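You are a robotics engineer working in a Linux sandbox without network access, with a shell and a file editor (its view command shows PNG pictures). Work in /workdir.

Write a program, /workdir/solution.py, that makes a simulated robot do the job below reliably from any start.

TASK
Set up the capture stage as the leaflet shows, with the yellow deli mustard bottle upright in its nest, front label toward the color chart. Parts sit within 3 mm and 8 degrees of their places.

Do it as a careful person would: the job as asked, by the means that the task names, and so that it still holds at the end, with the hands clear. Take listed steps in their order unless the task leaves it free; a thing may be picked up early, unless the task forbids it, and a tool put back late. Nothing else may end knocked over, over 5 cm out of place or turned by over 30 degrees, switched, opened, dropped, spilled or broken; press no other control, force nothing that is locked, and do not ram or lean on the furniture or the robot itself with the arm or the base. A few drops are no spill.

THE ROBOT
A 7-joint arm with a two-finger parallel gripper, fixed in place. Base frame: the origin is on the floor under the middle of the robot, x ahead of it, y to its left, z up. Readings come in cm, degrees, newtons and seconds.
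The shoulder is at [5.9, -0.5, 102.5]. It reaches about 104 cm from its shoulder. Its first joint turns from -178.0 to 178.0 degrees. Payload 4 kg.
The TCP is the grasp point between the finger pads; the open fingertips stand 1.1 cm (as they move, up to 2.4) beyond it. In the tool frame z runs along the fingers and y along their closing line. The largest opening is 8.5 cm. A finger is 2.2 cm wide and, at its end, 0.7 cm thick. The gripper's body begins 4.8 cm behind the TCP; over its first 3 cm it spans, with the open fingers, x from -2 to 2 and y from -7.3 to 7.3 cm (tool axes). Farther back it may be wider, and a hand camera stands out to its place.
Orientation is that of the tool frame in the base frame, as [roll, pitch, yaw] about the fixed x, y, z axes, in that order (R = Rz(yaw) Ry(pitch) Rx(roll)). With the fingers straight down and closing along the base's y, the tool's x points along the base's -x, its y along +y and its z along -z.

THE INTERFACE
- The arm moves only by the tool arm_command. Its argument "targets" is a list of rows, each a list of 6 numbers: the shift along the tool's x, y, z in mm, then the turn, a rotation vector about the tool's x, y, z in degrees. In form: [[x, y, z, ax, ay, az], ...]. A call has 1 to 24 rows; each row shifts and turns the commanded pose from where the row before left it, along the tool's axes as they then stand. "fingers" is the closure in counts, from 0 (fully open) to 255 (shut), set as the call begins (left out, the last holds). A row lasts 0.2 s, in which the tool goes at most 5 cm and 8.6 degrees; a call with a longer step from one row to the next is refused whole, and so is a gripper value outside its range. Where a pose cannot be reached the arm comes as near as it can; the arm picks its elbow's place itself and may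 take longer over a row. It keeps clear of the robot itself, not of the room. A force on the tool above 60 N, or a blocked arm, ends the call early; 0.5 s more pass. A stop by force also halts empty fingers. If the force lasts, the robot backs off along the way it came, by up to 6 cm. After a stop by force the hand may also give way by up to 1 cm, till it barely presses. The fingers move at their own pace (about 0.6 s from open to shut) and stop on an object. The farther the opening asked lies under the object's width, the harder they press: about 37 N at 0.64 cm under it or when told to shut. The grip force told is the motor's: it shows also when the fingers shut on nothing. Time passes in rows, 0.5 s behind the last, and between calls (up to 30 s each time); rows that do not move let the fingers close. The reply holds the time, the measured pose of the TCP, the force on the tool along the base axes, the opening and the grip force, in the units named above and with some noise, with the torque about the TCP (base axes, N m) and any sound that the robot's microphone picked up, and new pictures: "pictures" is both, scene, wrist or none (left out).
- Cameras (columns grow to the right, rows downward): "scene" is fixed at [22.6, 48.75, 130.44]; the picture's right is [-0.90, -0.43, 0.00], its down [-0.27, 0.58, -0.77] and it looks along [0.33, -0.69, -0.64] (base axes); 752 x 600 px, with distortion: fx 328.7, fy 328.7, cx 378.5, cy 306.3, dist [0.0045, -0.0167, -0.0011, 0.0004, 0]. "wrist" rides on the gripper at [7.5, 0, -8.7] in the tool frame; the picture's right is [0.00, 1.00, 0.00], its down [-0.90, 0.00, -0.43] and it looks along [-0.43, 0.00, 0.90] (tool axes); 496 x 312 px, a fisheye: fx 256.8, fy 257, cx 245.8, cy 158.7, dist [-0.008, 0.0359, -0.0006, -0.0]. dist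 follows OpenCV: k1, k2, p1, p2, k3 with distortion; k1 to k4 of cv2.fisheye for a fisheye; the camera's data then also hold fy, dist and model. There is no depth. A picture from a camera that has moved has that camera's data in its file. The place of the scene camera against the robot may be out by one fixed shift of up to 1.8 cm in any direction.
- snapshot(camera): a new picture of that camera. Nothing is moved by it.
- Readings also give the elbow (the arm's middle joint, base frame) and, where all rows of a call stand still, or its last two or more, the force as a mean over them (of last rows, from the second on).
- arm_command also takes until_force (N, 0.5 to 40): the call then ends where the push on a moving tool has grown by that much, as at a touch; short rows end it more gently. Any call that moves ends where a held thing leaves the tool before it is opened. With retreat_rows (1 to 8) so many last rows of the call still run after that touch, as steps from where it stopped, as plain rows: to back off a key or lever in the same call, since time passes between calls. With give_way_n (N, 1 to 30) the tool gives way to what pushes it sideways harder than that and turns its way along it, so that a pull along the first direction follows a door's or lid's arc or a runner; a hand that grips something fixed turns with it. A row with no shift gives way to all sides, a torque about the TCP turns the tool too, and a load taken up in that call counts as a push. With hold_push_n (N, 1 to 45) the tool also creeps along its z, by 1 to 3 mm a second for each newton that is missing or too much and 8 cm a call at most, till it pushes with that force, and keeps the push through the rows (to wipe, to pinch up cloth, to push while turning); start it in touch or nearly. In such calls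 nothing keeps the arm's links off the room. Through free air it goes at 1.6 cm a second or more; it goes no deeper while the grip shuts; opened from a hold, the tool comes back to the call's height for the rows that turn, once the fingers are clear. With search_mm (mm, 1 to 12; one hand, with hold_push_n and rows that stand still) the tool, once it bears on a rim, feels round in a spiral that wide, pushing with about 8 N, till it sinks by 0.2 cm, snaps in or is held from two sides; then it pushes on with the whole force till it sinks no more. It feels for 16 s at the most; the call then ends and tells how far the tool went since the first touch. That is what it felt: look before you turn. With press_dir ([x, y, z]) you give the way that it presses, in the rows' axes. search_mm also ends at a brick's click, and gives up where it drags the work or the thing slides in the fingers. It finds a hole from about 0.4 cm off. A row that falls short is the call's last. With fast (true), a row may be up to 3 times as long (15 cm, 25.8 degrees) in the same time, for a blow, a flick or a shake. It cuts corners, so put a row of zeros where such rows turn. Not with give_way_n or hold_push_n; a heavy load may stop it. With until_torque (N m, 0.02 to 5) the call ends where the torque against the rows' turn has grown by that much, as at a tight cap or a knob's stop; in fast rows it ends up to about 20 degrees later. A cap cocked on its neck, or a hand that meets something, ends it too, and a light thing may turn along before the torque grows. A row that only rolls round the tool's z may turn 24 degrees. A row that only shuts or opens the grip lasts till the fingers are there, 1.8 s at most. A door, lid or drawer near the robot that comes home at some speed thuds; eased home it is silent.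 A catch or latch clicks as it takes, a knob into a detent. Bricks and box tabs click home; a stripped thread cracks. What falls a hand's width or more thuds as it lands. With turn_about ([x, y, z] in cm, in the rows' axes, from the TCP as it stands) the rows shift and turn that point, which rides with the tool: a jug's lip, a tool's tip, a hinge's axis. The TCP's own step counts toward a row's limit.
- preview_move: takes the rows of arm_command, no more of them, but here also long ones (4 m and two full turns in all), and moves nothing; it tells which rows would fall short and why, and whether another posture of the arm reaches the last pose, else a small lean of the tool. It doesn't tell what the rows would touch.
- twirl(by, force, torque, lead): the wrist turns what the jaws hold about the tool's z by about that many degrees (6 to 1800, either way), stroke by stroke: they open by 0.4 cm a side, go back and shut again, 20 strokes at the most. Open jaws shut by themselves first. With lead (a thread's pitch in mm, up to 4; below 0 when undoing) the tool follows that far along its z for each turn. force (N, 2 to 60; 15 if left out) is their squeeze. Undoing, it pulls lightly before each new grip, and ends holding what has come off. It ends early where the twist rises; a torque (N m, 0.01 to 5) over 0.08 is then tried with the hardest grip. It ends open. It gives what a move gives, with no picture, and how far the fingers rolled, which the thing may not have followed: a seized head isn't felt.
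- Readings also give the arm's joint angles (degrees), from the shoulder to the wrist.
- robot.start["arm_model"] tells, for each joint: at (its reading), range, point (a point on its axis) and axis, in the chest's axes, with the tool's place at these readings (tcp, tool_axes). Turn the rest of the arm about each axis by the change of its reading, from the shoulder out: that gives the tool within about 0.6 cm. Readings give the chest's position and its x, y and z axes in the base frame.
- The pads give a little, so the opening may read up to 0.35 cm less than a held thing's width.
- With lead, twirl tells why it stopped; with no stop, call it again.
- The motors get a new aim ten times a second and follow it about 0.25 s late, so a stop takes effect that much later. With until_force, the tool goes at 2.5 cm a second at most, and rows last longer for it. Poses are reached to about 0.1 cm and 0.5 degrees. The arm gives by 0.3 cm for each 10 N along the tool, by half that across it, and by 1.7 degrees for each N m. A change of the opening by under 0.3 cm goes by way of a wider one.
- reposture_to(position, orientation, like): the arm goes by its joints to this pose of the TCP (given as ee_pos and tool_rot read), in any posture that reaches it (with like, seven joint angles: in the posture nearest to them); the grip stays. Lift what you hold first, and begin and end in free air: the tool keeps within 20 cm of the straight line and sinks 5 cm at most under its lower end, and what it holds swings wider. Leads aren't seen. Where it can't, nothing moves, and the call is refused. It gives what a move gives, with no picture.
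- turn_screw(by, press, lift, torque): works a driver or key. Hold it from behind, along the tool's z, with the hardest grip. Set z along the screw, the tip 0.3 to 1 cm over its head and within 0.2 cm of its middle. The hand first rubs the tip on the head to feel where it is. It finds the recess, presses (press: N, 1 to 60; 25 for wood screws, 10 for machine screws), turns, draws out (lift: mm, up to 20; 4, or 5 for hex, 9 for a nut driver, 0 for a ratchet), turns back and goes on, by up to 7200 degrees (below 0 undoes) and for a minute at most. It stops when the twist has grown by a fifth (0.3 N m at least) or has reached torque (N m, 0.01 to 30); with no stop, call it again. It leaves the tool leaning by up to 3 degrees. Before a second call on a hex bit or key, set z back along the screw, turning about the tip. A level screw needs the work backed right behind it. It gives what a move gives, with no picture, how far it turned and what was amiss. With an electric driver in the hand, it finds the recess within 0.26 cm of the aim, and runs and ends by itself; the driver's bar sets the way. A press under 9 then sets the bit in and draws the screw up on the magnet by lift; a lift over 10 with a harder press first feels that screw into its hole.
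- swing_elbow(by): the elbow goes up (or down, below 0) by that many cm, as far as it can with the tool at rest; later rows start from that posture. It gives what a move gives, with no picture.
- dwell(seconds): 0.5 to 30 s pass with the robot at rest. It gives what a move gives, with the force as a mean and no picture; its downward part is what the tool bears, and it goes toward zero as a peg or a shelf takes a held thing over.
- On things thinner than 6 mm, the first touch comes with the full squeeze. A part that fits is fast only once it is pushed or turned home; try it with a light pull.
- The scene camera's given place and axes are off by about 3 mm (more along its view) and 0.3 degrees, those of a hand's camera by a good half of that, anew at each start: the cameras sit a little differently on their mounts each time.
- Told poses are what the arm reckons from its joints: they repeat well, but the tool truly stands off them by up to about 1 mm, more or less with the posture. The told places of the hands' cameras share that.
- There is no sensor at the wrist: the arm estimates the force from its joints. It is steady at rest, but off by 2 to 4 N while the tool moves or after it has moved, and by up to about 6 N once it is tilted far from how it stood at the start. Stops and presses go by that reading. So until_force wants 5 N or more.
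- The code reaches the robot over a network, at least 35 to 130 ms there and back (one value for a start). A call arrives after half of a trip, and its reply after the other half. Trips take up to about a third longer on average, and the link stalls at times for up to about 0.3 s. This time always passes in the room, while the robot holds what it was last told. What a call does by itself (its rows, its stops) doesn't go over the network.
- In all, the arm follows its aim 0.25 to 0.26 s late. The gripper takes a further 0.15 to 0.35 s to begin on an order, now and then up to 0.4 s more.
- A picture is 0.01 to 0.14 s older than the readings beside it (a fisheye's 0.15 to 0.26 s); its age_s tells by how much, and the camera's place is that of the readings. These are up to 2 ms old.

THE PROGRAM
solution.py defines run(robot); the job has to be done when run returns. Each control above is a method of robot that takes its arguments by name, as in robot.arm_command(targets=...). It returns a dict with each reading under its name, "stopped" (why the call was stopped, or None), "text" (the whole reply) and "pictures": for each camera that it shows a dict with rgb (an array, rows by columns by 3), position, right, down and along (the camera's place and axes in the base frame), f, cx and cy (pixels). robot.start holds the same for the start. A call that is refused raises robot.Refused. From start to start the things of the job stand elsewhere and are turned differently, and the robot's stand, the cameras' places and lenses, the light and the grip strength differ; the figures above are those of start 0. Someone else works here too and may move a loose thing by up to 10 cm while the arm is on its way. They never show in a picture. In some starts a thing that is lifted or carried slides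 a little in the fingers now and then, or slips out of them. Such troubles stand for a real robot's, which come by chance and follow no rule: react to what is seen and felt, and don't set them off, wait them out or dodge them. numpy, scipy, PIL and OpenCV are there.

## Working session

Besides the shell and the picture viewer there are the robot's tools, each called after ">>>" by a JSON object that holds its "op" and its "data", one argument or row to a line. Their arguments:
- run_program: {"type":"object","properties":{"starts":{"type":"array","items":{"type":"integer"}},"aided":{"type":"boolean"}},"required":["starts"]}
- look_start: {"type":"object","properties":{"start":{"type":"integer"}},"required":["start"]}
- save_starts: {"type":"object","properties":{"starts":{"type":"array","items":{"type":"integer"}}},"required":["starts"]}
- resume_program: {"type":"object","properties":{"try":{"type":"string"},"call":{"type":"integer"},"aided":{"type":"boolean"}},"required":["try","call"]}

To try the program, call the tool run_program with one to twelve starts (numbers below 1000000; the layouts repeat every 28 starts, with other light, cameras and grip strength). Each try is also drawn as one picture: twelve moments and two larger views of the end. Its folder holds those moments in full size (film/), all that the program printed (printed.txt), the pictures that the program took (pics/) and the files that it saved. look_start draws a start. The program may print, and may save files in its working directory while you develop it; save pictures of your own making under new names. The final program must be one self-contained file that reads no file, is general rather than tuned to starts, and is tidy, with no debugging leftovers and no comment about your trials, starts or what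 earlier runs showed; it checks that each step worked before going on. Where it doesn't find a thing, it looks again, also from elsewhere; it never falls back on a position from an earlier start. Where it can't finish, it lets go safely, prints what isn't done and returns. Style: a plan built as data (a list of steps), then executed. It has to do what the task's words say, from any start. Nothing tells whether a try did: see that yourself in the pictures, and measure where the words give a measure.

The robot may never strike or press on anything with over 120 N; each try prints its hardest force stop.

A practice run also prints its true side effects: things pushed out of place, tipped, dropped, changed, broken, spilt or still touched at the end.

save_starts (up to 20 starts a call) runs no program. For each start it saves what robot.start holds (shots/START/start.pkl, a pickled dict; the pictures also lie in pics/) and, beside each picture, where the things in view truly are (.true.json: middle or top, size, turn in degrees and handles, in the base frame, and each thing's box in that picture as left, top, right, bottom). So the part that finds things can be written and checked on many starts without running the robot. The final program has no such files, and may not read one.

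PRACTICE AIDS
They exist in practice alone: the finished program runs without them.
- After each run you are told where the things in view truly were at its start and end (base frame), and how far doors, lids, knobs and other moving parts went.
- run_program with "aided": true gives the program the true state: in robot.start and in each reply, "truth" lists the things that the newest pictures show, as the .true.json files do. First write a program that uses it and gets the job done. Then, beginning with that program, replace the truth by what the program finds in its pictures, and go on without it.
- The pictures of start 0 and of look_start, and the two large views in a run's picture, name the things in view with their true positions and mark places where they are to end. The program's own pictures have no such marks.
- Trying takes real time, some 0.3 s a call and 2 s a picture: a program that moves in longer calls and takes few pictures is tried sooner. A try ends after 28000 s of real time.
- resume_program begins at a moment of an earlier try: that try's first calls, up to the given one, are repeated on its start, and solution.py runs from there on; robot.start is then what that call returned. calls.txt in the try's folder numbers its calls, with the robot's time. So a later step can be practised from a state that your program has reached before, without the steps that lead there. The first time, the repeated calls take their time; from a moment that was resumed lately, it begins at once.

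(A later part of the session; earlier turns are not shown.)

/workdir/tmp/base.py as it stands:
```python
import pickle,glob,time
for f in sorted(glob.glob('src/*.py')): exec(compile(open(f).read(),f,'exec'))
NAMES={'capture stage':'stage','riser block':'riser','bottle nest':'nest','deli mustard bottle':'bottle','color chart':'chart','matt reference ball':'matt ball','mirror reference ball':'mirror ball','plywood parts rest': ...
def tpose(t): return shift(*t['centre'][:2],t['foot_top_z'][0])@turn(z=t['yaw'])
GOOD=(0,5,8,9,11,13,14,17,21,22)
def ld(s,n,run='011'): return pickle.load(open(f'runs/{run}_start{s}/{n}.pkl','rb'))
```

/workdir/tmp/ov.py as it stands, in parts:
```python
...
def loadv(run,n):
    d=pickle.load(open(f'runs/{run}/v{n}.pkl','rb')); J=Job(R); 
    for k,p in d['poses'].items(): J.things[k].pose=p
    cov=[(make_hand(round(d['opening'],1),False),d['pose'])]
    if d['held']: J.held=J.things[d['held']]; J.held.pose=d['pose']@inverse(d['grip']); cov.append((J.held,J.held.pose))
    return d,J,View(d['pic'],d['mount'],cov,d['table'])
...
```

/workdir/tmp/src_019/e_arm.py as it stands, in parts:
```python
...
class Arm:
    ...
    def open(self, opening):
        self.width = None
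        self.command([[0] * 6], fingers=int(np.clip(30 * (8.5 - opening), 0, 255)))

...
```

>>> {"op": "run_program", "data": {
  "starts": [24,26,27,2,13,16,29,31,32,34],
  "aided": true
}}

```text
start 24: the program ran to its end; ended at 1432 s after 568 calls; force stops 0; side effects: none; picture: runs/020_start24/film.png
truly, at the start (base frame, cm): capture stage middle [62.8, 8.9, 75.6], turned -91.0 degrees; riser block middle [51.3, -35.7, 76.0], turned 140.0 degrees; bottle nest middle [55.2, -10.6, 75.5], turned 73.0 degrees; deli mustard bottle middle [74.5, 35.6, 83.7], turned -1.0 degrees; red marker cube middle [48.8, 0.4, 75.5], turned -88.0 degrees; green marker cube middle [59.5, 47.2, 75.5], turned -94.0 degrees; blue marker cube middle [47.7, 33.1, 75.5], turned -156.0 degrees; orange marker cube middle [58.3, 28.9, 75.5], turned 90.0 degrees; matt reference ball middle [75.1, -17.9, 78.9], turned 156.0 degrees; mirror reference ball middle [60.8, -22.9, 78.9], turned -132.0 degrees; color chart middle [68.0, -11.0, 77.4], turned -90.0 degrees
truly, at the end (base frame, cm): capture stage middle [62.8, 8.9, 75.6], turned -91.0 degrees; riser block middle [62.3, 9.0, 77.4], turned 180.0 degrees; bottle nest middle [62.3, 9.0, 79.9], turned 89.0 degrees; deli mustard bottle middle [74.5, 35.6, 83.7], turned -1.0 degrees; red marker cube middle [48.8, 0.4, 75.5], turned -88.0 degrees; green marker cube middle [59.5, 47.2, 75.5], turned -94.0 degrees; blue marker cube middle [47.7, 33.1, 75.5], turned -156.0 degrees; orange marker cube middle [58.3, 28.9, 75.5], turned 90.0 degrees; matt reference ball middle [70.8, 16.6, 80.3], turned -175.0 degrees; mirror reference ball middle [67.6, -4.6, 78.9], turned -114.0 degrees; color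 chart middle [68.1, -11.1, 77.4], turned -90.0 degrees; plywood parts rest middle [68.0, -17.1, 75.0], turned -90.0 degrees; capture stage leaflet middle [97.1, 13.6, 87.3], turned -87.0 degrees
mirror ball: it slipped out of the grip
mirror ball: it is not to be seen
mirror ball: it is not to be seen
mirror ball: it is not to be seen
mirror ball: it is not to be seen
mirror ball: it is not to be seen
mirror ball: it is not to be seen
mirror ball: giving up
Not done: mirror ball, orange cube, blue cube, green cube, red cube, bottle, chart.

start 26: the program ran to its end; ended at 540 s after 317 calls; force stops 0; side effects: none; picture: runs/020_start26/film.png
truly, at the start (base frame, cm): capture stage middle [61.1, 17.7, 75.6], turned -83.0 degrees; riser block middle [56.9, -23.0, 76.0], turned -61.0 degrees; bottle nest middle [48.0, -5.4, 75.5], turned -94.0 degrees; deli mustard bottle middle [63.8, 35.7, 83.7], turned -121.0 degrees; red marker cube middle [47.6, 48.9, 75.5], turned -27.0 degrees; green marker cube middle [44.6, 26.6, 75.5], turned 71.0 degrees; blue marker cube middle [48.0, 64.1, 75.5], turned 115.0 degrees; orange marker cube middle [51.2, 32.6, 75.5], turned -107.0 degrees; matt reference ball middle [72.6, 2.7, 78.9], turned -87.0 degrees; mirror reference ball middle [78.8, -11.3, 78.9], turned 177.0 degrees; color chart middle [65.2, -0.8, 77.4], turned -91.0 degrees; plywood parts rest middle [65.1, -6.8, 75.0], turned -91.0 degrees
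truly, at the end (base frame, cm): capture stage middle [61.1, 17.7, 75.6], turned -83.0 degrees; riser block middle [60.6, 17.6, 77.4], turned 7.0 degrees; bottle nest middle [60.7, 17.5, 79.9], turned -83.0 degrees; deli mustard bottle middle [60.6, 17.5, 89.3], turned -84.0 degrees; red marker cube middle [52.5, 24.5, 76.9], turned -83.0 degrees; green marker cube middle [54.3, 9.0, 76.9], turned 7.0 degrees; blue marker cube middle [64.0, 10.1, 76.9], turned 97.0 degrees; orange marker cube middle [62.2, 25.6, 76.9], turned -174.0 degrees; matt reference ball middle [68.2, 26.3, 80.3], turned -65.0 degrees; mirror reference ball middle [70.0, 10.9, 80.3], turned -161.0 degrees; color chart middle [53.4, 16.7, 77.9], turned -84.0 degrees; plywood parts rest middle [65.1, -6.8, 75.0], turned -91.0 degrees; capture stage leaflet middle [93.3, 14.7, 87.3], turned -82.0 degrees
blue cube: it slipped out of the grip
The stage is set up.

start 27: the program ran to its end; ended at 738 s after 440 calls; force stops 0; side effects: none; picture: runs/020_start27/film.png
truly, at the start (base frame, cm): capture stage middle [53.3, 16.0, 75.6], turned -89.0 degrees; riser block middle [43.0, -24.5, 76.0], turned 38.0 degrees; bottle nest middle [40.2, -2.9, 75.5], turned -94.0 degrees; deli mustard bottle middle [60.4, 40.1, 83.7], turned -75.0 degrees; red marker cube middle [41.4, 50.3, 75.5], turned 37.0 degrees; green marker cube middle [40.9, 39.2, 75.5], turned -15.0 degrees; blue marker cube middle [37.7, 29.1, 75.5], turned -43.0 degrees; orange marker cube middle [52.9, 63.3, 75.5], turned -176.0 degrees; matt reference ball middle [68.7, -9.5, 78.9], turned 65.0 degrees; mirror reference ball middle [37.9, 7.0, 78.9], turned -3.0 degrees; color chart middle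 [55.5, -0.9, 77.4], turned -85.0 degrees; small marker board middle [60.4, 40.1, 74.2], turned -100.0 degrees
truly, at the end (base frame, cm): capture stage middle [53.3, 16.0, 75.6], turned -89.0 degrees; riser block middle [52.8, 16.0, 77.4], turned 91.0 degrees; bottle nest middle [52.9, 15.9, 79.9], turned -89.0 degrees; deli mustard bottle middle [52.9, 15.9, 89.3], turned -90.0 degrees; red marker cube middle [45.5, 23.8, 76.9], turned 1.0 degrees; green marker cube middle [45.7, 8.2, 76.9], turned -90.0 degrees; blue marker cube middle [55.5, 8.3, 76.9], turned -89.0 degrees; orange marker cube middle [55.2, 23.8, 76.9], turned 91.0 degrees; matt reference ball middle [61.2, 23.9, 80.3], turned 96.0 degrees; mirror reference ball middle [61.4, 8.3, 80.3], turned -2.0 degrees; color chart middle [45.5, 16.0, 77.9], turned -90.0 degrees; plywood parts rest middle [56.0, -6.9, 75.0], turned -85.0 degrees; capture stage leaflet middle [88.6, 21.5, 87.3], turned -88.0 degrees
nest: it slipped out of the grip
red cube: it slipped out of the grip
The stage is set up.

start 2: the program ran to its end; ended at 892 s after 511 calls; force stops 0; side effects: none; picture: runs/020_start2/film.png
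truly, at the start (base frame, cm): capture stage middle [60.2, 10.9, 75.6], turned -91.0 degrees; riser block middle [50.6, -30.6, 76.0], turned 50.0 degrees; bottle nest middle [49.9, -8.9, 75.5], turned -89.0 degrees; deli mustard bottle middle [68.9, 32.4, 83.7], turned 60.0 degrees; red marker cube middle [43.2, 20.3, 75.5], turned -95.0 degrees; green marker cube middle [51.6, 35.7, 75.5], turned -161.0 degrees; blue marker cube middle [46.4, 7.1, 75.5], turned -155.0 degrees; orange marker cube middle [48.8, 29.5, 75.5], turned -161.0 degrees; matt reference ball middle [45.3, 1.3, 78.9], turned 164.0 degrees; mirror reference ball middle [72.7, -8.4, 78.9], turned 7.0 degrees; color chart middle [61.0, -6.6, 77.4], turned -82.0 degrees; plywood parts rest middle [61.9, -12.5, 75.0], turned -82.0 degrees
truly, at the end (base frame, cm): capture stage middle [60.2, 10.9, 75.6], turned -91.0 degrees; riser block middle [59.7, 11.0, 77.4], turned 89.0 degrees; bottle nest middle [59.7, 11.0, 79.9], turned -91.0 degrees; deli mustard bottle middle [59.6, 10.9, 89.3], turned -91.0 degrees; red marker cube middle [52.5, 18.9, 76.9], turned -91.0 degrees; green marker cube middle [52.3, 3.2, 76.9], turned 179.0 degrees; blue marker cube middle [62.0, 3.2, 76.9], turned 180.0 degrees; orange marker cube middle [62.2, 18.7, 76.9], turned 89.0 degrees; matt reference ball middle [68.2, 18.6, 80.3], turned 179.0 degrees; mirror reference ball middle [68.0, 3.0, 80.3], turned 20.0 degrees; color chart middle [52.3, 11.1, 77.9], turned -91.0 degrees; plywood parts rest middle [61.9, -12.5, 75.0], turned -82.0 degrees; capture stage leaflet middle [91.5, 12.2, 87.3], turned -97.0 degrees
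orange cube: it slipped out of the grip
orange cube: it sits in the fingers so that it cannot be put there
orange cube: it slipped out of the grip
The stage is set up.

start 13: the program ran to its end; ended at 1783 s after 875 calls; force stops 0; side effects: none; picture: runs/020_start13/film.png
truly, at the start (base frame, cm): capture stage middle [59.9, 9.5, 75.6], turned 14.0 degrees; riser block middle [51.3, -23.1, 76.0], turned 131.0 degrees; bottle nest middle [48.1, -12.2, 75.5], turned -29.0 degrees; deli mustard bottle middle [67.3, 34.3, 83.7], turned -65.0 degrees; red marker cube middle [45.9, 30.1, 75.5], turned 160.0 degrees; green marker cube middle [51.8, 27.3, 75.5], turned -137.0 degrees; blue marker cube middle [43.7, 0.6, 75.5], turned 70.0 degrees; orange marker cube middle [76.9, 37.4, 75.5], turned -90.0 degrees; matt reference ball middle [69.6, -8.1, 78.9], turned -29.0 degrees; mirror reference ball middle [78.7, -22.3, 78.9], turned -64.0 degrees; color chart middle [63.0, -11.0, 77.4], turned -90.0 degrees; plywood parts rest middle [63.0, -17.0, 75.0], turned -90.0 degrees
truly, at the end (base frame, cm): capture stage middle [59.9, 9.5, 75.6], turned 14.0 degrees; riser block middle [60.0, 9.0, 77.4], turned -166.0 degrees; bottle nest middle [60.0, 9.0, 79.9], turned 14.0 degrees; deli mustard bottle middle [67.3, 34.3, 83.7], turned -65.0 degrees; red marker cube middle [45.9, 30.1, 75.5], turned 160.0 degrees; green marker cube middle [51.8, 27.3, 75.5], turned -137.0 degrees; blue marker cube middle [43.7, 0.6, 75.5], turned 70.0 degrees; orange marker cube middle [76.9, 37.4, 75.5], turned -90.0 degrees; matt reference ball middle [50.5, 15.4, 80.3], turned -1.0 degrees; mirror reference ball middle [65.6, 19.1, 80.3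], turned -21.0 degrees; color chart middle [63.0, -11.0, 77.4], turned -90.0 degrees; small marker board middle [67.3, 34.3, 74.2], turned -90.0 degrees
orange cube: it is not to be seen
orange cube: it is not to be seen
orange cube: it is not to be seen
orange cube: it is not to be seen
orange cube: it is not to be seen
orange cube: it is not to be seen
orange cube: it is not to be seen
orange cube: it is not to be seen
orange cube: it is not to be seen
orange cube: it is not to be seen
orange cube: it is not to be seen
orange cube: it is not to be seen
orange cube: giving up
Not done: orange cube, blue cube, green cube, red cube, bottle, chart.

start 16: the program ran to its end; ended at 648 s after 386 calls; force stops 0; side effects: none; picture: runs/020_start16/film.png
truly, at the start (base frame, cm): capture stage middle [57.1, 17.9, 75.6], turned -92.0 degrees; riser block middle [65.7, 3.4, 76.0], turned 89.0 degrees; bottle nest middle [43.4, -1.9, 75.5], turned -53.0 degrees; deli mustard bottle middle [58.9, 37.2, 83.7], turned 77.0 degrees; red marker cube middle [45.0, 36.4, 75.5], turned -164.0 degrees; green marker cube middle [43.3, 42.9, 75.5], turned -52.0 degrees; blue marker cube middle [40.5, 9.9, 75.5], turned 44.0 degrees; orange marker cube middle [46.0, 65.6, 75.5], turned -66.0 degrees; matt reference ball middle [56.8, -23.3, 78.9], turned 41.0 degrees; mirror reference ball middle [46.0, -16.1, 78.9], turned -128.0 degrees; color chart middle [58.0, -1.0, 77.4], turned -90.0 degrees; plywood parts rest middle [58.0, -7.0, 75.0], turned -90.0 degrees
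truly, at the end (base frame, cm): capture stage middle [57.1, 17.9, 75.6], turned -92.0 degrees; riser block middle [56.6, 17.9, 77.4], turned 88.0 degrees; bottle nest middle [56.6, 17.8, 79.9], turned -92.0 degrees; deli mustard bottle middle [56.7, 17.9, 89.3], turned -92.0 degrees; red marker cube middle [49.6, 25.9, 76.9], turned 178.0 degrees; green marker cube middle [49.1, 10.3, 76.9], turned -91.0 degrees; blue marker cube middle [58.9, 10.1, 76.9], turned -2.0 degrees; orange marker cube middle [59.3, 25.7, 76.9], turned -92.0 degrees; matt reference ball middle [65.4, 25.5, 80.3], turned 84.0 degrees; mirror reference ball middle [64.8, 9.9, 80.3], turned -147.0 degrees; color chart middle [49.3, 18.1, 77.9], turned -91.0 degrees; plywood parts rest middle [58.0, -7.0, 75.0], turned -90.0 degrees; capture stage leaflet middle [86.9, 16.7, 87.3], turned -74.0 degrees
matt ball: it slipped out of the grip
mirror ball: it sits in the fingers so that it cannot be put there
bottle: it slipped out of the grip
The stage is set up.

start 29: the program ran to its end; ended at 1871 s after 858 calls; force stops 0; side effects: none; picture: runs/020_start29/film.png
truly, at the start (base frame, cm): capture stage middle [62.6, 22.7, 75.6], turned -97.0 degrees; riser block middle [43.7, 13.0, 76.0], turned 146.0 degrees; bottle nest middle [52.6, -0.8, 75.5], turned -80.0 degrees; deli mustard bottle middle [65.3, 48.8, 83.7], turned -61.0 degrees; red marker cube middle [42.8, 36.2, 75.5], turned -175.0 degrees; green marker cube middle [44.4, 54.5, 75.5], turned -35.0 degrees; blue marker cube middle [42.6, 47.3, 75.5], turned -97.0 degrees; orange marker cube middle [49.3, 40.1, 75.5], turned 131.0 degrees; matt reference ball middle [48.1, -10.8, 78.9],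 turned -9.0 degrees; mirror reference ball middle [58.9, -16.8, 78.9], turned -34.0 degrees; color chart middle [63.9, -0.6, 77.4], turned -76.0 degrees; plywood parts rest middle [65.4, -6.5, 75.0], turned -76.0 degrees
truly, at the end (base frame, cm): capture stage middle [62.6, 22.7, 75.6], turned -97.0 degrees; riser block middle [62.1, 22.8, 77.4], turned 173.0 degrees; bottle nest middle [62.1, 22.8, 79.9], turned -97.0 degrees; deli mustard bottle middle [62.0, 22.9, 89.3], turned -96.0 degrees; red marker cube middle [55.9, 31.4, 76.9], turned 173.0 degrees; green marker cube middle [53.9, 15.9, 76.9], turned -98.0 degrees; blue marker cube middle [63.6, 14.7, 76.9], turned 172.0 degrees; orange marker cube middle [65.5, 30.1, 76.9], turned 173.0 degrees; matt reference ball middle [71.5, 29.4, 80.3], turned 29.0 degrees; mirror reference ball middle [69.5, 13.9, 80.3], turned -11.0 degrees; color chart middle [46.0, 19.2, 76.5], turned -178.0 degrees; plywood parts rest middle [65.4, -6.5, 75.0], turned -76.0 degrees; capture stage leaflet middle [92.7, 17.6, 87.3], turned -102.0 degrees
chart: it slipped out of the grip
chart: it is not to be seen
chart: it is not to be seen
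chart: it is not to be seen
chart: it is not to be seen
chart: it is not to be seen
chart: it is not to be seen
chart: it is not to be seen
chart: it is not to be seen
chart: it is not to be seen
chart: it is not to be seen
chart: it is not to be seen
chart: giving up
Not done: chart.

start 31: the program ran to its end; ended at 737 s after 426 calls; force stops 0; side effects: none; picture: runs/020_start31/film.png
truly, at the start (base frame, cm): capture stage middle [57.1, 11.9, 75.6], turned -84.0 degrees; riser block middle [43.7, -10.4, 76.0], turned -4.0 degrees; bottle nest middle [51.4, -9.8, 75.5], turned -82.0 degrees; deli mustard bottle middle [65.5, 30.0, 83.7], turned 174.0 degrees; red marker cube middle [51.1, 53.5, 75.5], turned -59.0 degrees; green marker cube middle [54.5, 32.7, 75.5], turned 72.0 degrees; blue marker cube middle [46.3, 40.1, 75.5], turned 48.0 degrees; orange marker cube middle [75.3, 20.2, 75.5], turned -173.0 degrees; matt reference ball middle [77.7, 1.8, 78.9], turned -93.0 degrees; mirror reference ball middle [45.7, -27.5, 78.9], turned 40.0 degrees; color chart middle [63.0, -6.0, 77.4], turned -90.0 degrees
truly, at the end (base frame, cm): capture stage middle [57.1, 11.9, 75.6], turned -84.0 degrees; riser block middle [56.6, 11.9, 77.4], turned 6.0 degrees; bottle nest middle [56.6, 11.8, 79.9], turned -84.0 degrees; deli mustard bottle middle [56.5, 11.8, 89.3], turned -83.0 degrees; red marker cube middle [48.5, 18.8, 76.9], turned -174.0 degrees; green marker cube middle [50.3, 3.2, 76.9], turned 6.0 degrees; blue marker cube middle [60.0, 4.3, 76.9], turned 6.0 degrees; orange marker cube middle [58.2, 19.8, 76.9], turned -173.0 degrees; matt reference ball middle [64.2, 20.6, 80.3], turned -71.0 degrees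; mirror reference ball middle [65.9, 5.1, 80.3], turned 60.0 degrees; color chart middle [49.4, 11.0, 77.9], turned -84.0 degrees; plywood parts rest middle [63.0, -12.0, 75.0], turned -90.0 degrees
mirror ball: it sits in the fingers so that it cannot be put there
mirror ball: it slipped out of the grip
green cube: it slipped out of the grip
The stage is set up.

start 32: the program did not end by itself; ended at 313 s after 159 calls; force stops 0; side effects: none; picture: runs/020_start32/film.png
truly, at the start (base frame, cm): capture stage middle [59.0, 13.0, 75.6], turned -90.0 degrees; riser block middle [72.9, -6.4, 76.0], turned 15.0 degrees; bottle nest middle [47.1, -7.7, 75.5], turned -65.0 degrees; deli mustard bottle middle [67.7, 32.4, 83.7], turned -66.0 degrees; red marker cube middle [42.8, 36.4, 75.5], turned 100.0 degrees; green marker cube middle [47.1, 28.4, 75.5], turned 153.0 degrees; blue marker cube middle [50.3, 36.3, 75.5], turned -107.0 degrees; orange marker cube middle [54.3, 57.2, 75.5], turned 92.0 degrees; matt reference ball middle [70.0, -27.5, 78.9], turned -99.0 degrees; mirror reference ball middle [62.0, -25.8, 78.9], turned -124.0 degrees; color chart middle [63.4, -4.3, 77.4], turned -86.0 degrees; plywood parts rest middle [63.8, -10.3, 75.0], turned -86.0 degrees
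truly, at the end (base frame, cm): capture stage middle [59.0, 13.0, 75.6], turned -90.0 degrees; riser block middle [58.6, 13.0, 77.4], turned 0.0 degrees; bottle nest middle [58.6, 13.0, 79.9], turned -90.0 degrees; deli mustard bottle middle [67.7, 32.4, 83.7], turned -66.0 degrees; red marker cube middle [42.8, 36.4, 75.5], turned 100.0 degrees; green marker cube middle [47.1, 28.4, 75.5], turned 153.0 degrees; blue marker cube middle [50.3, 36.3, 75.5], turned -107.0 degrees; orange marker cube middle [54.3, 57.2, 75.5], turned 92.0 degrees; matt reference ball middle [67.1, 20.8, 80.3], turned -53.0 degrees; mirror reference ball middle [67.0, 5.2, 80.3], turned -89.0 degrees; color chart middle [63.4, -4.3, 77.4], turned -86.0 degrees; small marker board middle [65.0, 40.4, 74.2], turned -83.0 degrees
orange cube: there is no free place to look from
orange cube: there is no free place to look from
orange cube: there is no free place to look from
orange cube: there is no free place to look from

start 34: the program ran to its end; ended at 536 s after 310 calls; force stops 0; side effects: none; picture: runs/020_start34/film.png
truly, at the start (base frame, cm): capture stage middle [63.6, 13.0, 75.6], turned -96.0 degrees; riser block middle [47.3, -22.6, 76.0], turned 43.0 degrees; bottle nest middle [46.9, 0.8, 75.5], turned -99.0 degrees; deli mustard bottle middle [70.8, 34.1, 83.7], turned -113.0 degrees; red marker cube middle [49.4, 27.3, 75.5], turned 84.0 degrees; green marker cube middle [52.4, 37.0, 75.5], turned 15.0 degrees; blue marker cube middle [49.2, 49.2, 75.5], turned 26.0 degrees; orange marker cube middle [43.9, 19.4, 75.5], turned -13.0 degrees; matt reference ball middle [72.6, -25.2, 78.9], turned 51.0 degrees; mirror reference ball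 middle [47.9, -10.8, 78.9], turned -162.0 degrees; color chart middle [62.5, -10.4, 77.4], turned -96.0 degrees; plywood parts rest middle [61.8, -16.4, 75.0], turned -96.0 degrees
truly, at the end (base frame, cm): capture stage middle [63.6, 13.0, 75.6], turned -96.0 degrees; riser block middle [63.1, 13.0, 77.4], turned 84.0 degrees; bottle nest middle [63.2, 13.1, 79.9], turned -96.0 degrees; deli mustard bottle middle [63.2, 13.2, 89.3], turned -95.0 degrees; red marker cube middle [56.6, 21.6, 76.9], turned 84.0 degrees; green marker cube middle [55.1, 5.9, 76.9], turned -6.0 degrees; blue marker cube middle [64.9, 5.0, 76.9], turned -6.0 degrees; orange marker cube middle [66.4, 20.5, 76.9], turned -6.0 degrees; matt reference ball middle [72.3, 19.9, 80.3], turned 93.0 degrees; mirror reference ball middle [70.8, 4.4, 80.3], turned -138.0 degrees; color chart middle [55.8, 13.7, 77.9], turned -95.0 degrees; plywood parts rest middle [61.8, -16.4, 75.0], turned -96.0 degrees; capture stage leaflet middle [92.6, 15.6, 87.3], turned -82.0 degrees
nest: it slipped out of the grip
The stage is set up.
```

```bash
cd /workdir; python3 tmp/sum.py 020 | cut -c1-900; ls runs/020_start32 | head -20; tail -5 runs/020_start32/calls.txt; cat runs/020_start32/printed.txt | tail; grep -n "search\|confirm orange\|EXC\|>>" runs/020_start32/log.txt | cut -c1-200 | tail -40
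```

```text
020_start2 [511 892s c76] END | 4:straighten; 133:orange cube Trouble('it slipped out of the grip'); 153:aside orange cube; 182:aside orange cube; 194:orange cube Trouble('it sits in the fingers so that it cannot be put the; 217:aside orange cube; 250:orange cube Trouble('it slipped out of the grip'); 271:aside bottle; 292:aside orange cube; 313:aside orange cube; 378:slid blue cube [ 0.2  0.  -0.3]; 380:slid blue cube [-0.2 -0.   0.3]; 392:straighten; 501:straighten
020_start13 [875 1783s c263] END | 124:lost orange cube; 136:lost orange cube; 161:lost orange cube; 164:straighten; 186:lost orange cube; 186:mirror ball Trouble('it is not to be seen'); 189:straighten; 213:lost orange cube; 216:straighten; 237:lost orange cube; 240:straighten; 264:lost orange cube; 289:lost orange cube; 292:straighten; 314:lost orange cube; 338:lost orange cube; 363:lost orange cube; 366:straighten; 381:lost orange cube; 390:lost orange cube; 393:straighten; 415:lost orange cube; 439:lost orange cube; 465:lost orange cube; 468:straighten; 490:lost orange cube; 493:straighten; 516:lost orange cube; 540:lost orange cube; 565:lost orange cube; 568:straighten; 590:lost orange cube; 593:straighten; 615:lost orange cube; 632:lost orange cube; 644:lost orange cube; 669:lost orange cube; 672:straighten; 694:lost orange cube; 697:straighten; 721:lost orange cube; 724:straighten
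020_start16 [386 648s c56] END | 82:matt ball Trouble('it slipped out of the grip'); 134:slid mirror ball [-2.6 -0.   1.2]; 134:mirror ball Trouble('it sits in the fingers so that it cannot be put the; 136:slid mirror ball [-0.3  0.1  0.1]; 142:aside mirror ball; 142:cost mirror ball 13.2; 185:cost orange cube 19.5; 257:blocked green cube 1.74; 259:slid green cube [-0.1 -0.   1.6]; 308:bottle Trouble('it slipped out of the grip'); 311:blocked bottle 16.95
020_start24 [568 1432s c257] END | 4:straighten; 107:mirror ball Trouble('it slipped out of the grip'); 121:lost mirror ball; 135:moved mirror ball 5; 142:aside mirror ball; 142:cost mirror ball 21.7; 147:lost mirror ball; 156:lost mirror ball; 168:moved mirror ball 1; 175:lost mirror ball; 196:lost mirror ball; 196:mirror ball Trouble('it is not to be seen'); 199:straighten; 209:moved mirror ball 1; 216:lost mirror ball; 230:moved mirror ball 1; 237:lost mirror ball; 249:moved mirror ball 2; 256:lost mirror ball; 270:moved mirror ball 2; 277:lost mirror ball; 280:straighten; 297:lost mirror ball; 318:lost mirror ball; 330:moved mirror ball 2; 337:lost mirror ball; 351:moved mirror ball 2; 358:lost mirror ball; 361:straighten; 378:lost mirror ball; 399:lost mirror ball; 411:moved mirror ball 1; 418:lost mirror ball; 421:straighten; 440:lost mirror ball; 443:straighten; 460:lost mirror ba
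020_start26 [317 540s c43] END | 4:straighten; 88:blocked matt ball 1.98; 161:blue cube Trouble('it slipped out of the grip'); 307:straighten
020_start27 [440 738s c59] END | 14:NOTFOUND leaflet; 27:NOTFOUND leaflet; 52:blocked riser 1.19; 77:nest Trouble('it slipped out of the grip'); 182:slid orange cube [-0.1 -0.   0.2]; 187:blocked orange cube 1.48; 192:blocked orange cube 1.48; 197:blocked orange cube 1.46; 202:blocked orange cube 1.52; 207:blocked orange cube 1.51; 212:blocked orange cube 1.5; 306:aside red cube; 328:aside red cube; 368:slid red cube [0.  0.  0.3]
020_start29 [858 1871s c261] END | 4:straighten; 250:lost chart; 256:lost chart; 291:chart Trouble('it slipped out of the grip'); 304:lost chart; 316:moved chart 27; 323:lost chart; 326:straighten; 345:lost chart; 345:chart Trouble('it is not to be seen'); 360:lost chart; 367:lost chart; 388:lost chart; 407:lost chart; 428:lost chart; 447:lost chart; 464:lost chart; 470:lost chart; 489:lost chart; 510:lost chart; 529:lost chart; 550:lost chart; 565:lost chart; 571:lost chart; 592:lost chart; 611:lost chart; 632:lost chart; 651:lost chart; 668:lost chart; 674:lost chart; 694:lost chart; 715:lost chart; 734:lost chart; 755:lost chart; 770:lost chart; 776:lost chart; 797:lost chart; 816:lost chart; 837:lost chart; 856:lost chart; 856:chart Trouble('chart: giving up')
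020_start31 [426 737s c61] END | 22:straighten; 41:blocked riser 1.19; 116:slid mirror ball [-3.7  0.1  1.3]; 116:mirror ball Trouble('it sits in the fingers so that it cannot be put the; 118:slid mirror ball [-0.5 -0.1  1. ]; 124:aside mirror ball; 136:mirror ball Trouble('it slipped out of the grip'); 163:aside mirror ball; 163:cost mirror ball 13.9; 198:slid mirror ball [ 0.  -0.  -0.2]; 291:aside green cube; 314:straighten
020_start32 [159 313s c63] look 44 [ 44.98  58.92 107.12] J [ 70  48  30  35 -13  83 -26] op 8.53 | 14:NOTFOUND leaflet; 27:NOTFOUND leaflet; 73:slid nest [-0.  -0.   0.3]; 126:slid mirror ball [-0.1  0.   0.2]; 135:mirror ball Trouble('there is no free place to look from'); 148:NOTFOUND leaflet; 148:moved marker board 21; 148:moved chart 11
020_start34 [310 536s c60] END | 4:straighten; 56:nest Trouble('it slipped out of the grip'); 240:slid red cube [0.  0.  0.3]
calls.txt
film
film.png
log.txt
pics
printed.txt
solution.py
v1.pkl
v10.pkl
v11.pkl
v12.pkl
v13.pkl
v14.pkl
v15.pkl
v16.pkl
v17.pkl
v18.pkl
v19.pkl
v2.pkl
v20.pkl
155 306.4 s arm_command
156 309.4 s arm_command
157 310.2 s arm_command
158 312.2 s arm_command
159 313.1 s arm_command
orange cube: there is no free place to look from
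orange cube: there is no free place to look from
orange cube: there is no free place to look from
orange cube: there is no free place to look from
3:[3 10s c0] search stage True [59.16 13.08 74.  ] like 0.89 lead 0.54 err [ 0.16  0.08 -0.05] yaw -0.3 tilt 0.0/0
9:[14 29s c1] search stage True [59.16 13.07 74.  ] like 0.75 lead 0.52 err [ 0.16  0.07 -0.05] yaw -0.3 tilt 0.0/0
10:[14 29s c2] search leaflet False False
11:[14 29s c2] search marker board True [90.84 -1.26 74.  ] like 0.42 lead 0.00 
12:[14 29s c2] search parts rest True [ 63.87 -10.18  74.  ] like 0.73 lead 0.00 err [ 0.07  0.12 -0.55] yaw -0.6 tilt 0.0/0
13:[14 29s c3] search bottle True [68.01 32.45 74.  ] like 0.77 lead 0.81 err [ 0.31  0.05 -0.4 ] yaw 1.3 tilt 0.0/0
14:[14 29s c3] search chart True [ 63.7  -15.47  74.9 ] like 0.37 lead 0.86 err [  0.3  -11.17  -0.  ] yaw 1.4 tilt 0.0/0
15:[14 29s c4] search red cube True [43.12 36.58 74.  ] like 0.73 lead 0.44 err [ 0.32  0.18 -0.  ] yaw -1.4 tilt 0.0/0
16:[14 29s c5] search green cube True [47.32 28.54 74.  ] like 0.76 lead 0.63 err [ 0.22  0.14 -0.  ] yaw 1.1 tilt 0.0/0
17:[14 29s c6] search blue cube True [50.57 36.35 74.  ] like 0.72 lead 0.41 err [ 0.27  0.05 -0.  ] yaw 0.5 tilt 0.0/0
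18:[14 29s c13] search orange cube True [98.3  57.75 76.97] like 0.50 lead 0.11 err [44.    0.55 -0.03] yaw 10.7 tilt 180.0/0
19:[14 29s c36] search nest True [47.27 -7.56 74.  ] like 0.68 lead 0.00 err [0.17 0.14 0.05] yaw -0.6 tilt 0.0/0
20:[14 29s c36] search riser True [72.89 -6.36 74.  ] like 0.76 lead 0.00 err [-0.01  0.04  0.1 ] yaw 0.4 tilt 0.0/0
21:[14 29s c36] search matt ball True [ 70.06 -27.41  74.  ] like 0.82 lead 0.00 err [0.06 0.09 0.02] yaw 0.0 tilt 0.0/0
22:[14 29s c39] search mirror ball True [ 62.14 -25.89  73.65] like 0.71 lead 0.00 err [ 0.08 -0.01 -0.33] yaw 0.0 tilt 1.2/0
29:[27 80s c41] search stage True [59.16 13.07 74.  ] like 0.73 lead 0.50 err [ 0.16  0.07 -0.05] yaw -0.3 tilt 0.0/0
30:[27 80s c42] search leaflet False False
110:[135 267s c58] EXC in look_at Trouble('there is no free place to look from') t: 267.0 | ee_pos: [67.14, 5.09, 89.31] | tool_rot: [179.7, 0.7, -5.0] | wrist_force: [0.0, 1.3, -2.3] | mean force: [-
111:[135 267s c59] EXC in look_at Trouble('there is no free place to look from') t: 267.0 | ee_pos: [67.14, 5.09, 89.31] | tool_rot: [179.7, 0.7, -5.0] | wrist_force: [0.0, 1.3, -2.3] | mean force: [-
112:[135 267s c59] >> look_again 
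118:[148 291s c62] search leaflet False False
119:[148 291s c62] search marker board True [91.7  19.35 74.  ] like 0.43 lead 0.00 
120:[148 291s c63] search chart True [63.34 -4.38 74.9 ] like 0.64 lead 0.51 err [-0.06 -0.08 -0.  ] yaw -1.8 tilt 0.0/0
121:[148 291s c63] EXC in look_at Trouble('there is no free place to look from') t: 290.8 | ee_pos: [43.08, 13.03, 106.98] | tool_rot: [-179.9, -24.8, 8.2] | wrist_force: [-0.5, -0.8, -1.4] | mean for
122:[148 291s c63] EXC in look_at Trouble('there is no free place to look from') t: 290.8 | ee_pos: [43.08, 13.03, 106.98] | tool_rot: [-179.9, -24.8, 8.2] | wrist_force: [-0.5, -0.8, -1.4] | mean for
123:[148 291s c63] >> look_again 
```

```bash
cd /workdir && tail -12 runs/020_start32/log.txt | cut -c1-220; free -m; cat /sys/fs/cgroup/memory.max /sys/fs/cgroup/memory.peak /sys/fs/cgroup/memory.events 2>/dev/null; dmesg 2>/dev/null | tail -5; ls -la --time-style=full-iso runs/020_start32/ | grep -v "v[0-9]*.pkl"; ls -la --time-style=full-iso runs/020_start32/v4[0-9].pkl; df -h /workdir | tail -1; du -sh runs; ls -la --time-style=full-iso runs/020_start{31,34,29}/{log.txt,v1.pkl}
```

```text
[148 291s c59] look 39 [ 43.08  13.03 106.98] J [ 53  -6  26 113  13  50 -25] op 8.53
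[148 291s c62] search leaflet False False
[148 291s c62] search marker board True [91.7  19.35 74.  ] like 0.43 lead 0.00 
[148 291s c63] search chart True [63.34 -4.38 74.9 ] like 0.64 lead 0.51 err [-0.06 -0.08 -0.  ] yaw -1.8 tilt 0.0/0
[148 291s c63] EXC in look_at Trouble('there is no free place to look from') t: 290.8 | ee_pos: [43.08, 13.03, 106.98] | tool_rot: [-179.9, -24.8, 8.2] | wrist_force: [-0.5, -0.8, -1.4] | mean force: [-0.63, -0.61, -1.36
[148 291s c63] EXC in look_at Trouble('there is no free place to look from') t: 290.8 | ee_pos: [43.08, 13.03, 106.98] | tool_rot: [-179.9, -24.8, 8.2] | wrist_force: [-0.5, -0.8, -1.4] | mean force: [-0.63, -0.61, -1.36
[148 291s c63] >> look_again 
[151 299s c63] look 40 [ 44.9   -5.16 107.  ] J [ 35   0  44 104  -2  61   6] op 8.53
[153 302s c63] look 41 [ 56.99 -21.04 106.97] J [ 10  15  49 100 -38  43  47] op 8.53
[155 306s c63] look 42 [ 57.13  13.04 106.96] J [ 56   9  44 105  -4  33  -6] op 8.53
[157 310s c63] look 43 [ 57.03  48.96 107.02] J [ 69  37  36  65  -9  51 -21] op 8.53
[159 313s c63] look 44 [ 44.98  58.92 107.12] J [ 70  48  30  35 -13  83 -26] op 8.53
               total        used        free      shared  buff/cache   available
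Mem:            3984         315        3727          13         131        3669
Swap:              0           0           0
total 21472
drwxr-xr-x  4 agent agent    4096 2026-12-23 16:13:50.896123667 +0000 .
drwxr-xr-x 59 agent agent    4096 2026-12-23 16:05:14.880104807 +0000 ..
-rw-r--r--  1 agent agent    3673 1970-01-01 00:00:00.000000000 +0000 calls.txt
drwxr-xr-x  2 agent agent    4096 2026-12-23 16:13:50.820123664 +0000 film
-rw-r--r--  1 agent agent 1119206 1970-01-01 00:00:00.000000000 +0000 film.png
-rw-r--r--  1 agent agent   12947 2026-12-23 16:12:15.941136531 +0000 log.txt
drwxr-xr-x  2 agent agent    4096 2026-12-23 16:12:15.890714204 +0000 pics
-rw-r--r--  1 agent agent     196 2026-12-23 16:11:52.296119332 +0000 printed.txt
-rw-r--r--  1 agent agent   95109 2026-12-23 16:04:37.295638279 +0000 solution.py
-rw-r--r-- 1 agent agent 469686 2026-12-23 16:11:59.073333327 +0000 runs/020_start32/v40.pkl
-rw-r--r-- 1 agent agent 469686 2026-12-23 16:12:02.294410255 +0000 runs/020_start32/v41.pkl
-rw-r--r-- 1 agent agent 469957 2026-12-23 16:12:06.678619304 +0000 runs/020_start32/v42.pkl
-rw-r--r-- 1 agent agent 469686 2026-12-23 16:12:10.917308411 +0000 runs/020_start32/v43.pkl
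-rw-r--r-- 1 agent agent 469686 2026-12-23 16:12:15.941136531 +0000 runs/020_start32/v44.pkl
/dev/vda        252G  4.3G   77G   6% /
2.8G	runs
-rw-r--r-- 1 agent agent  55932 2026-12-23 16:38:58.188846590 +0000 runs/020_start29/log.txt
-rw-r--r-- 1 agent agent 467379 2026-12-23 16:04:13.446096190 +0000 runs/020_start29/v1.pkl
-rw-r--r-- 1 agent agent  31212 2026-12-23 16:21:04.666645907 +0000 runs/020_start31/log.txt
-rw-r--r-- 1 agent agent 467379 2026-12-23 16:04:10.472774308 +0000 runs/020_start31/v1.pkl
-rw-r--r-- 1 agent agent  21997 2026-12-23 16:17:31.876131744 +0000 runs/020_start34/log.txt
-rw-r--r-- 1 agent agent 467245 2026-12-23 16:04:56.305132646 +0000 runs/020_start34/v1.pkl
```

View /workdir/runs/020_start32/film.png

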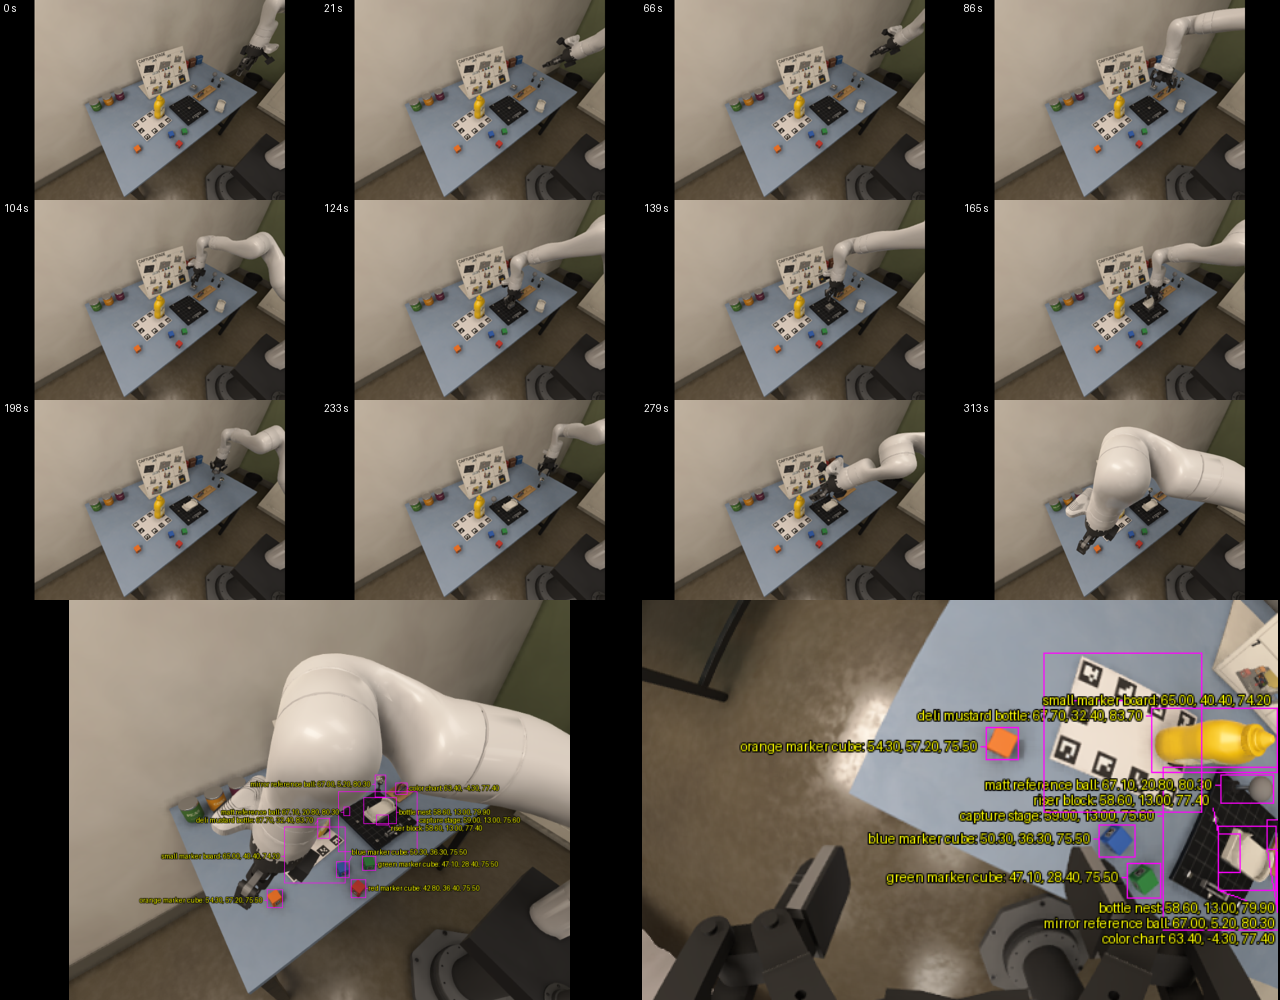

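```bash
cd /workdir && cat tmp/t10.py; cat > tmp/t20.py <<'E'
# colour maps of a view: RUN n colour...
exec(open('tmp/ov.py').read().split("if __name__")[0])
ims=[]
for n in sys.argv[2].split(','):
    d,J,v=loadv(sys.argv[1],n); print(n,v.table_colour,np.exp(v.table_colour)-8)
    ims.append(np.hstack([v.lens['rgb'][:,:,::-1]]+[np.dstack([(255*np.clip(v.colours[c],0,1)).astype(np.uint8)]*3) for c in sys.argv[3:]]))
cv2.imwrite('tmp/a.png',np.vstack(ims))
E
python3 tmp/t20.py 020_start32 1,2,3,4 orange plain
```

```text
# usage: RUN_startN thing n,n,n [local]  -> Survey.best on these views
exec(open('tmp/ov.py').read().split("if __name__")[0])
np.set_printoptions(suppress=True,precision=2,linewidth=200)
for a in sys.argv[1:]:
    run,name,ns,*loc=a.split(':'); L=[loadv(run,n) for n in ns.split(',')]; d,J,_=L[-1]; vs=[l[2] for l in L]
    if loc and loc[0].isdigit(): J=loadv(run,loc[0])[1]
    t=[x for k,x in J.things.items() if k.startswith(name)][0]; T=[l[0]['truth'][t.name] for l in L if t.name in l[0]['truth']]; T=T[-1] if T else None
    area=WORK_AREA
    if loc and loc[0]=='l': x,y,_=place(t.pose,t.middle); area=((x-16,x+16),(y-16,y+16))
    t0=time.time(); like,p=Survey(vs,Survey([loadv(run,n)[2] for n in range(1,7)]),area).best(t,J.others(t))
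    if p is not None and t.prints: p,lead=facing(t,p,vs,J.others(t),0)
    else: lead=0
    print(a,f'like {like:.2f} lead {lead:.2f}',p is not None and (place(p,t.middle),round(heading(p[:,0])),round(angle_between(p[:3,2],UP))),T and (T['centre'],T['yaw'],T['tilt']),f'{time.time()-t0:.1f}s')
1 [5.3611264 5.4168196 5.468322 ] [204.9647  217.16188 229.06201]
2 [5.3532453 5.404748  5.45658  ] [203.2929  214.46014 226.29482]
3 [5.32109  5.372952 5.419254] [196.60684 207.49808 217.71063]
4 [5.2793574 5.3286924 5.3832283] [188.24371 198.16823 209.72403]
```

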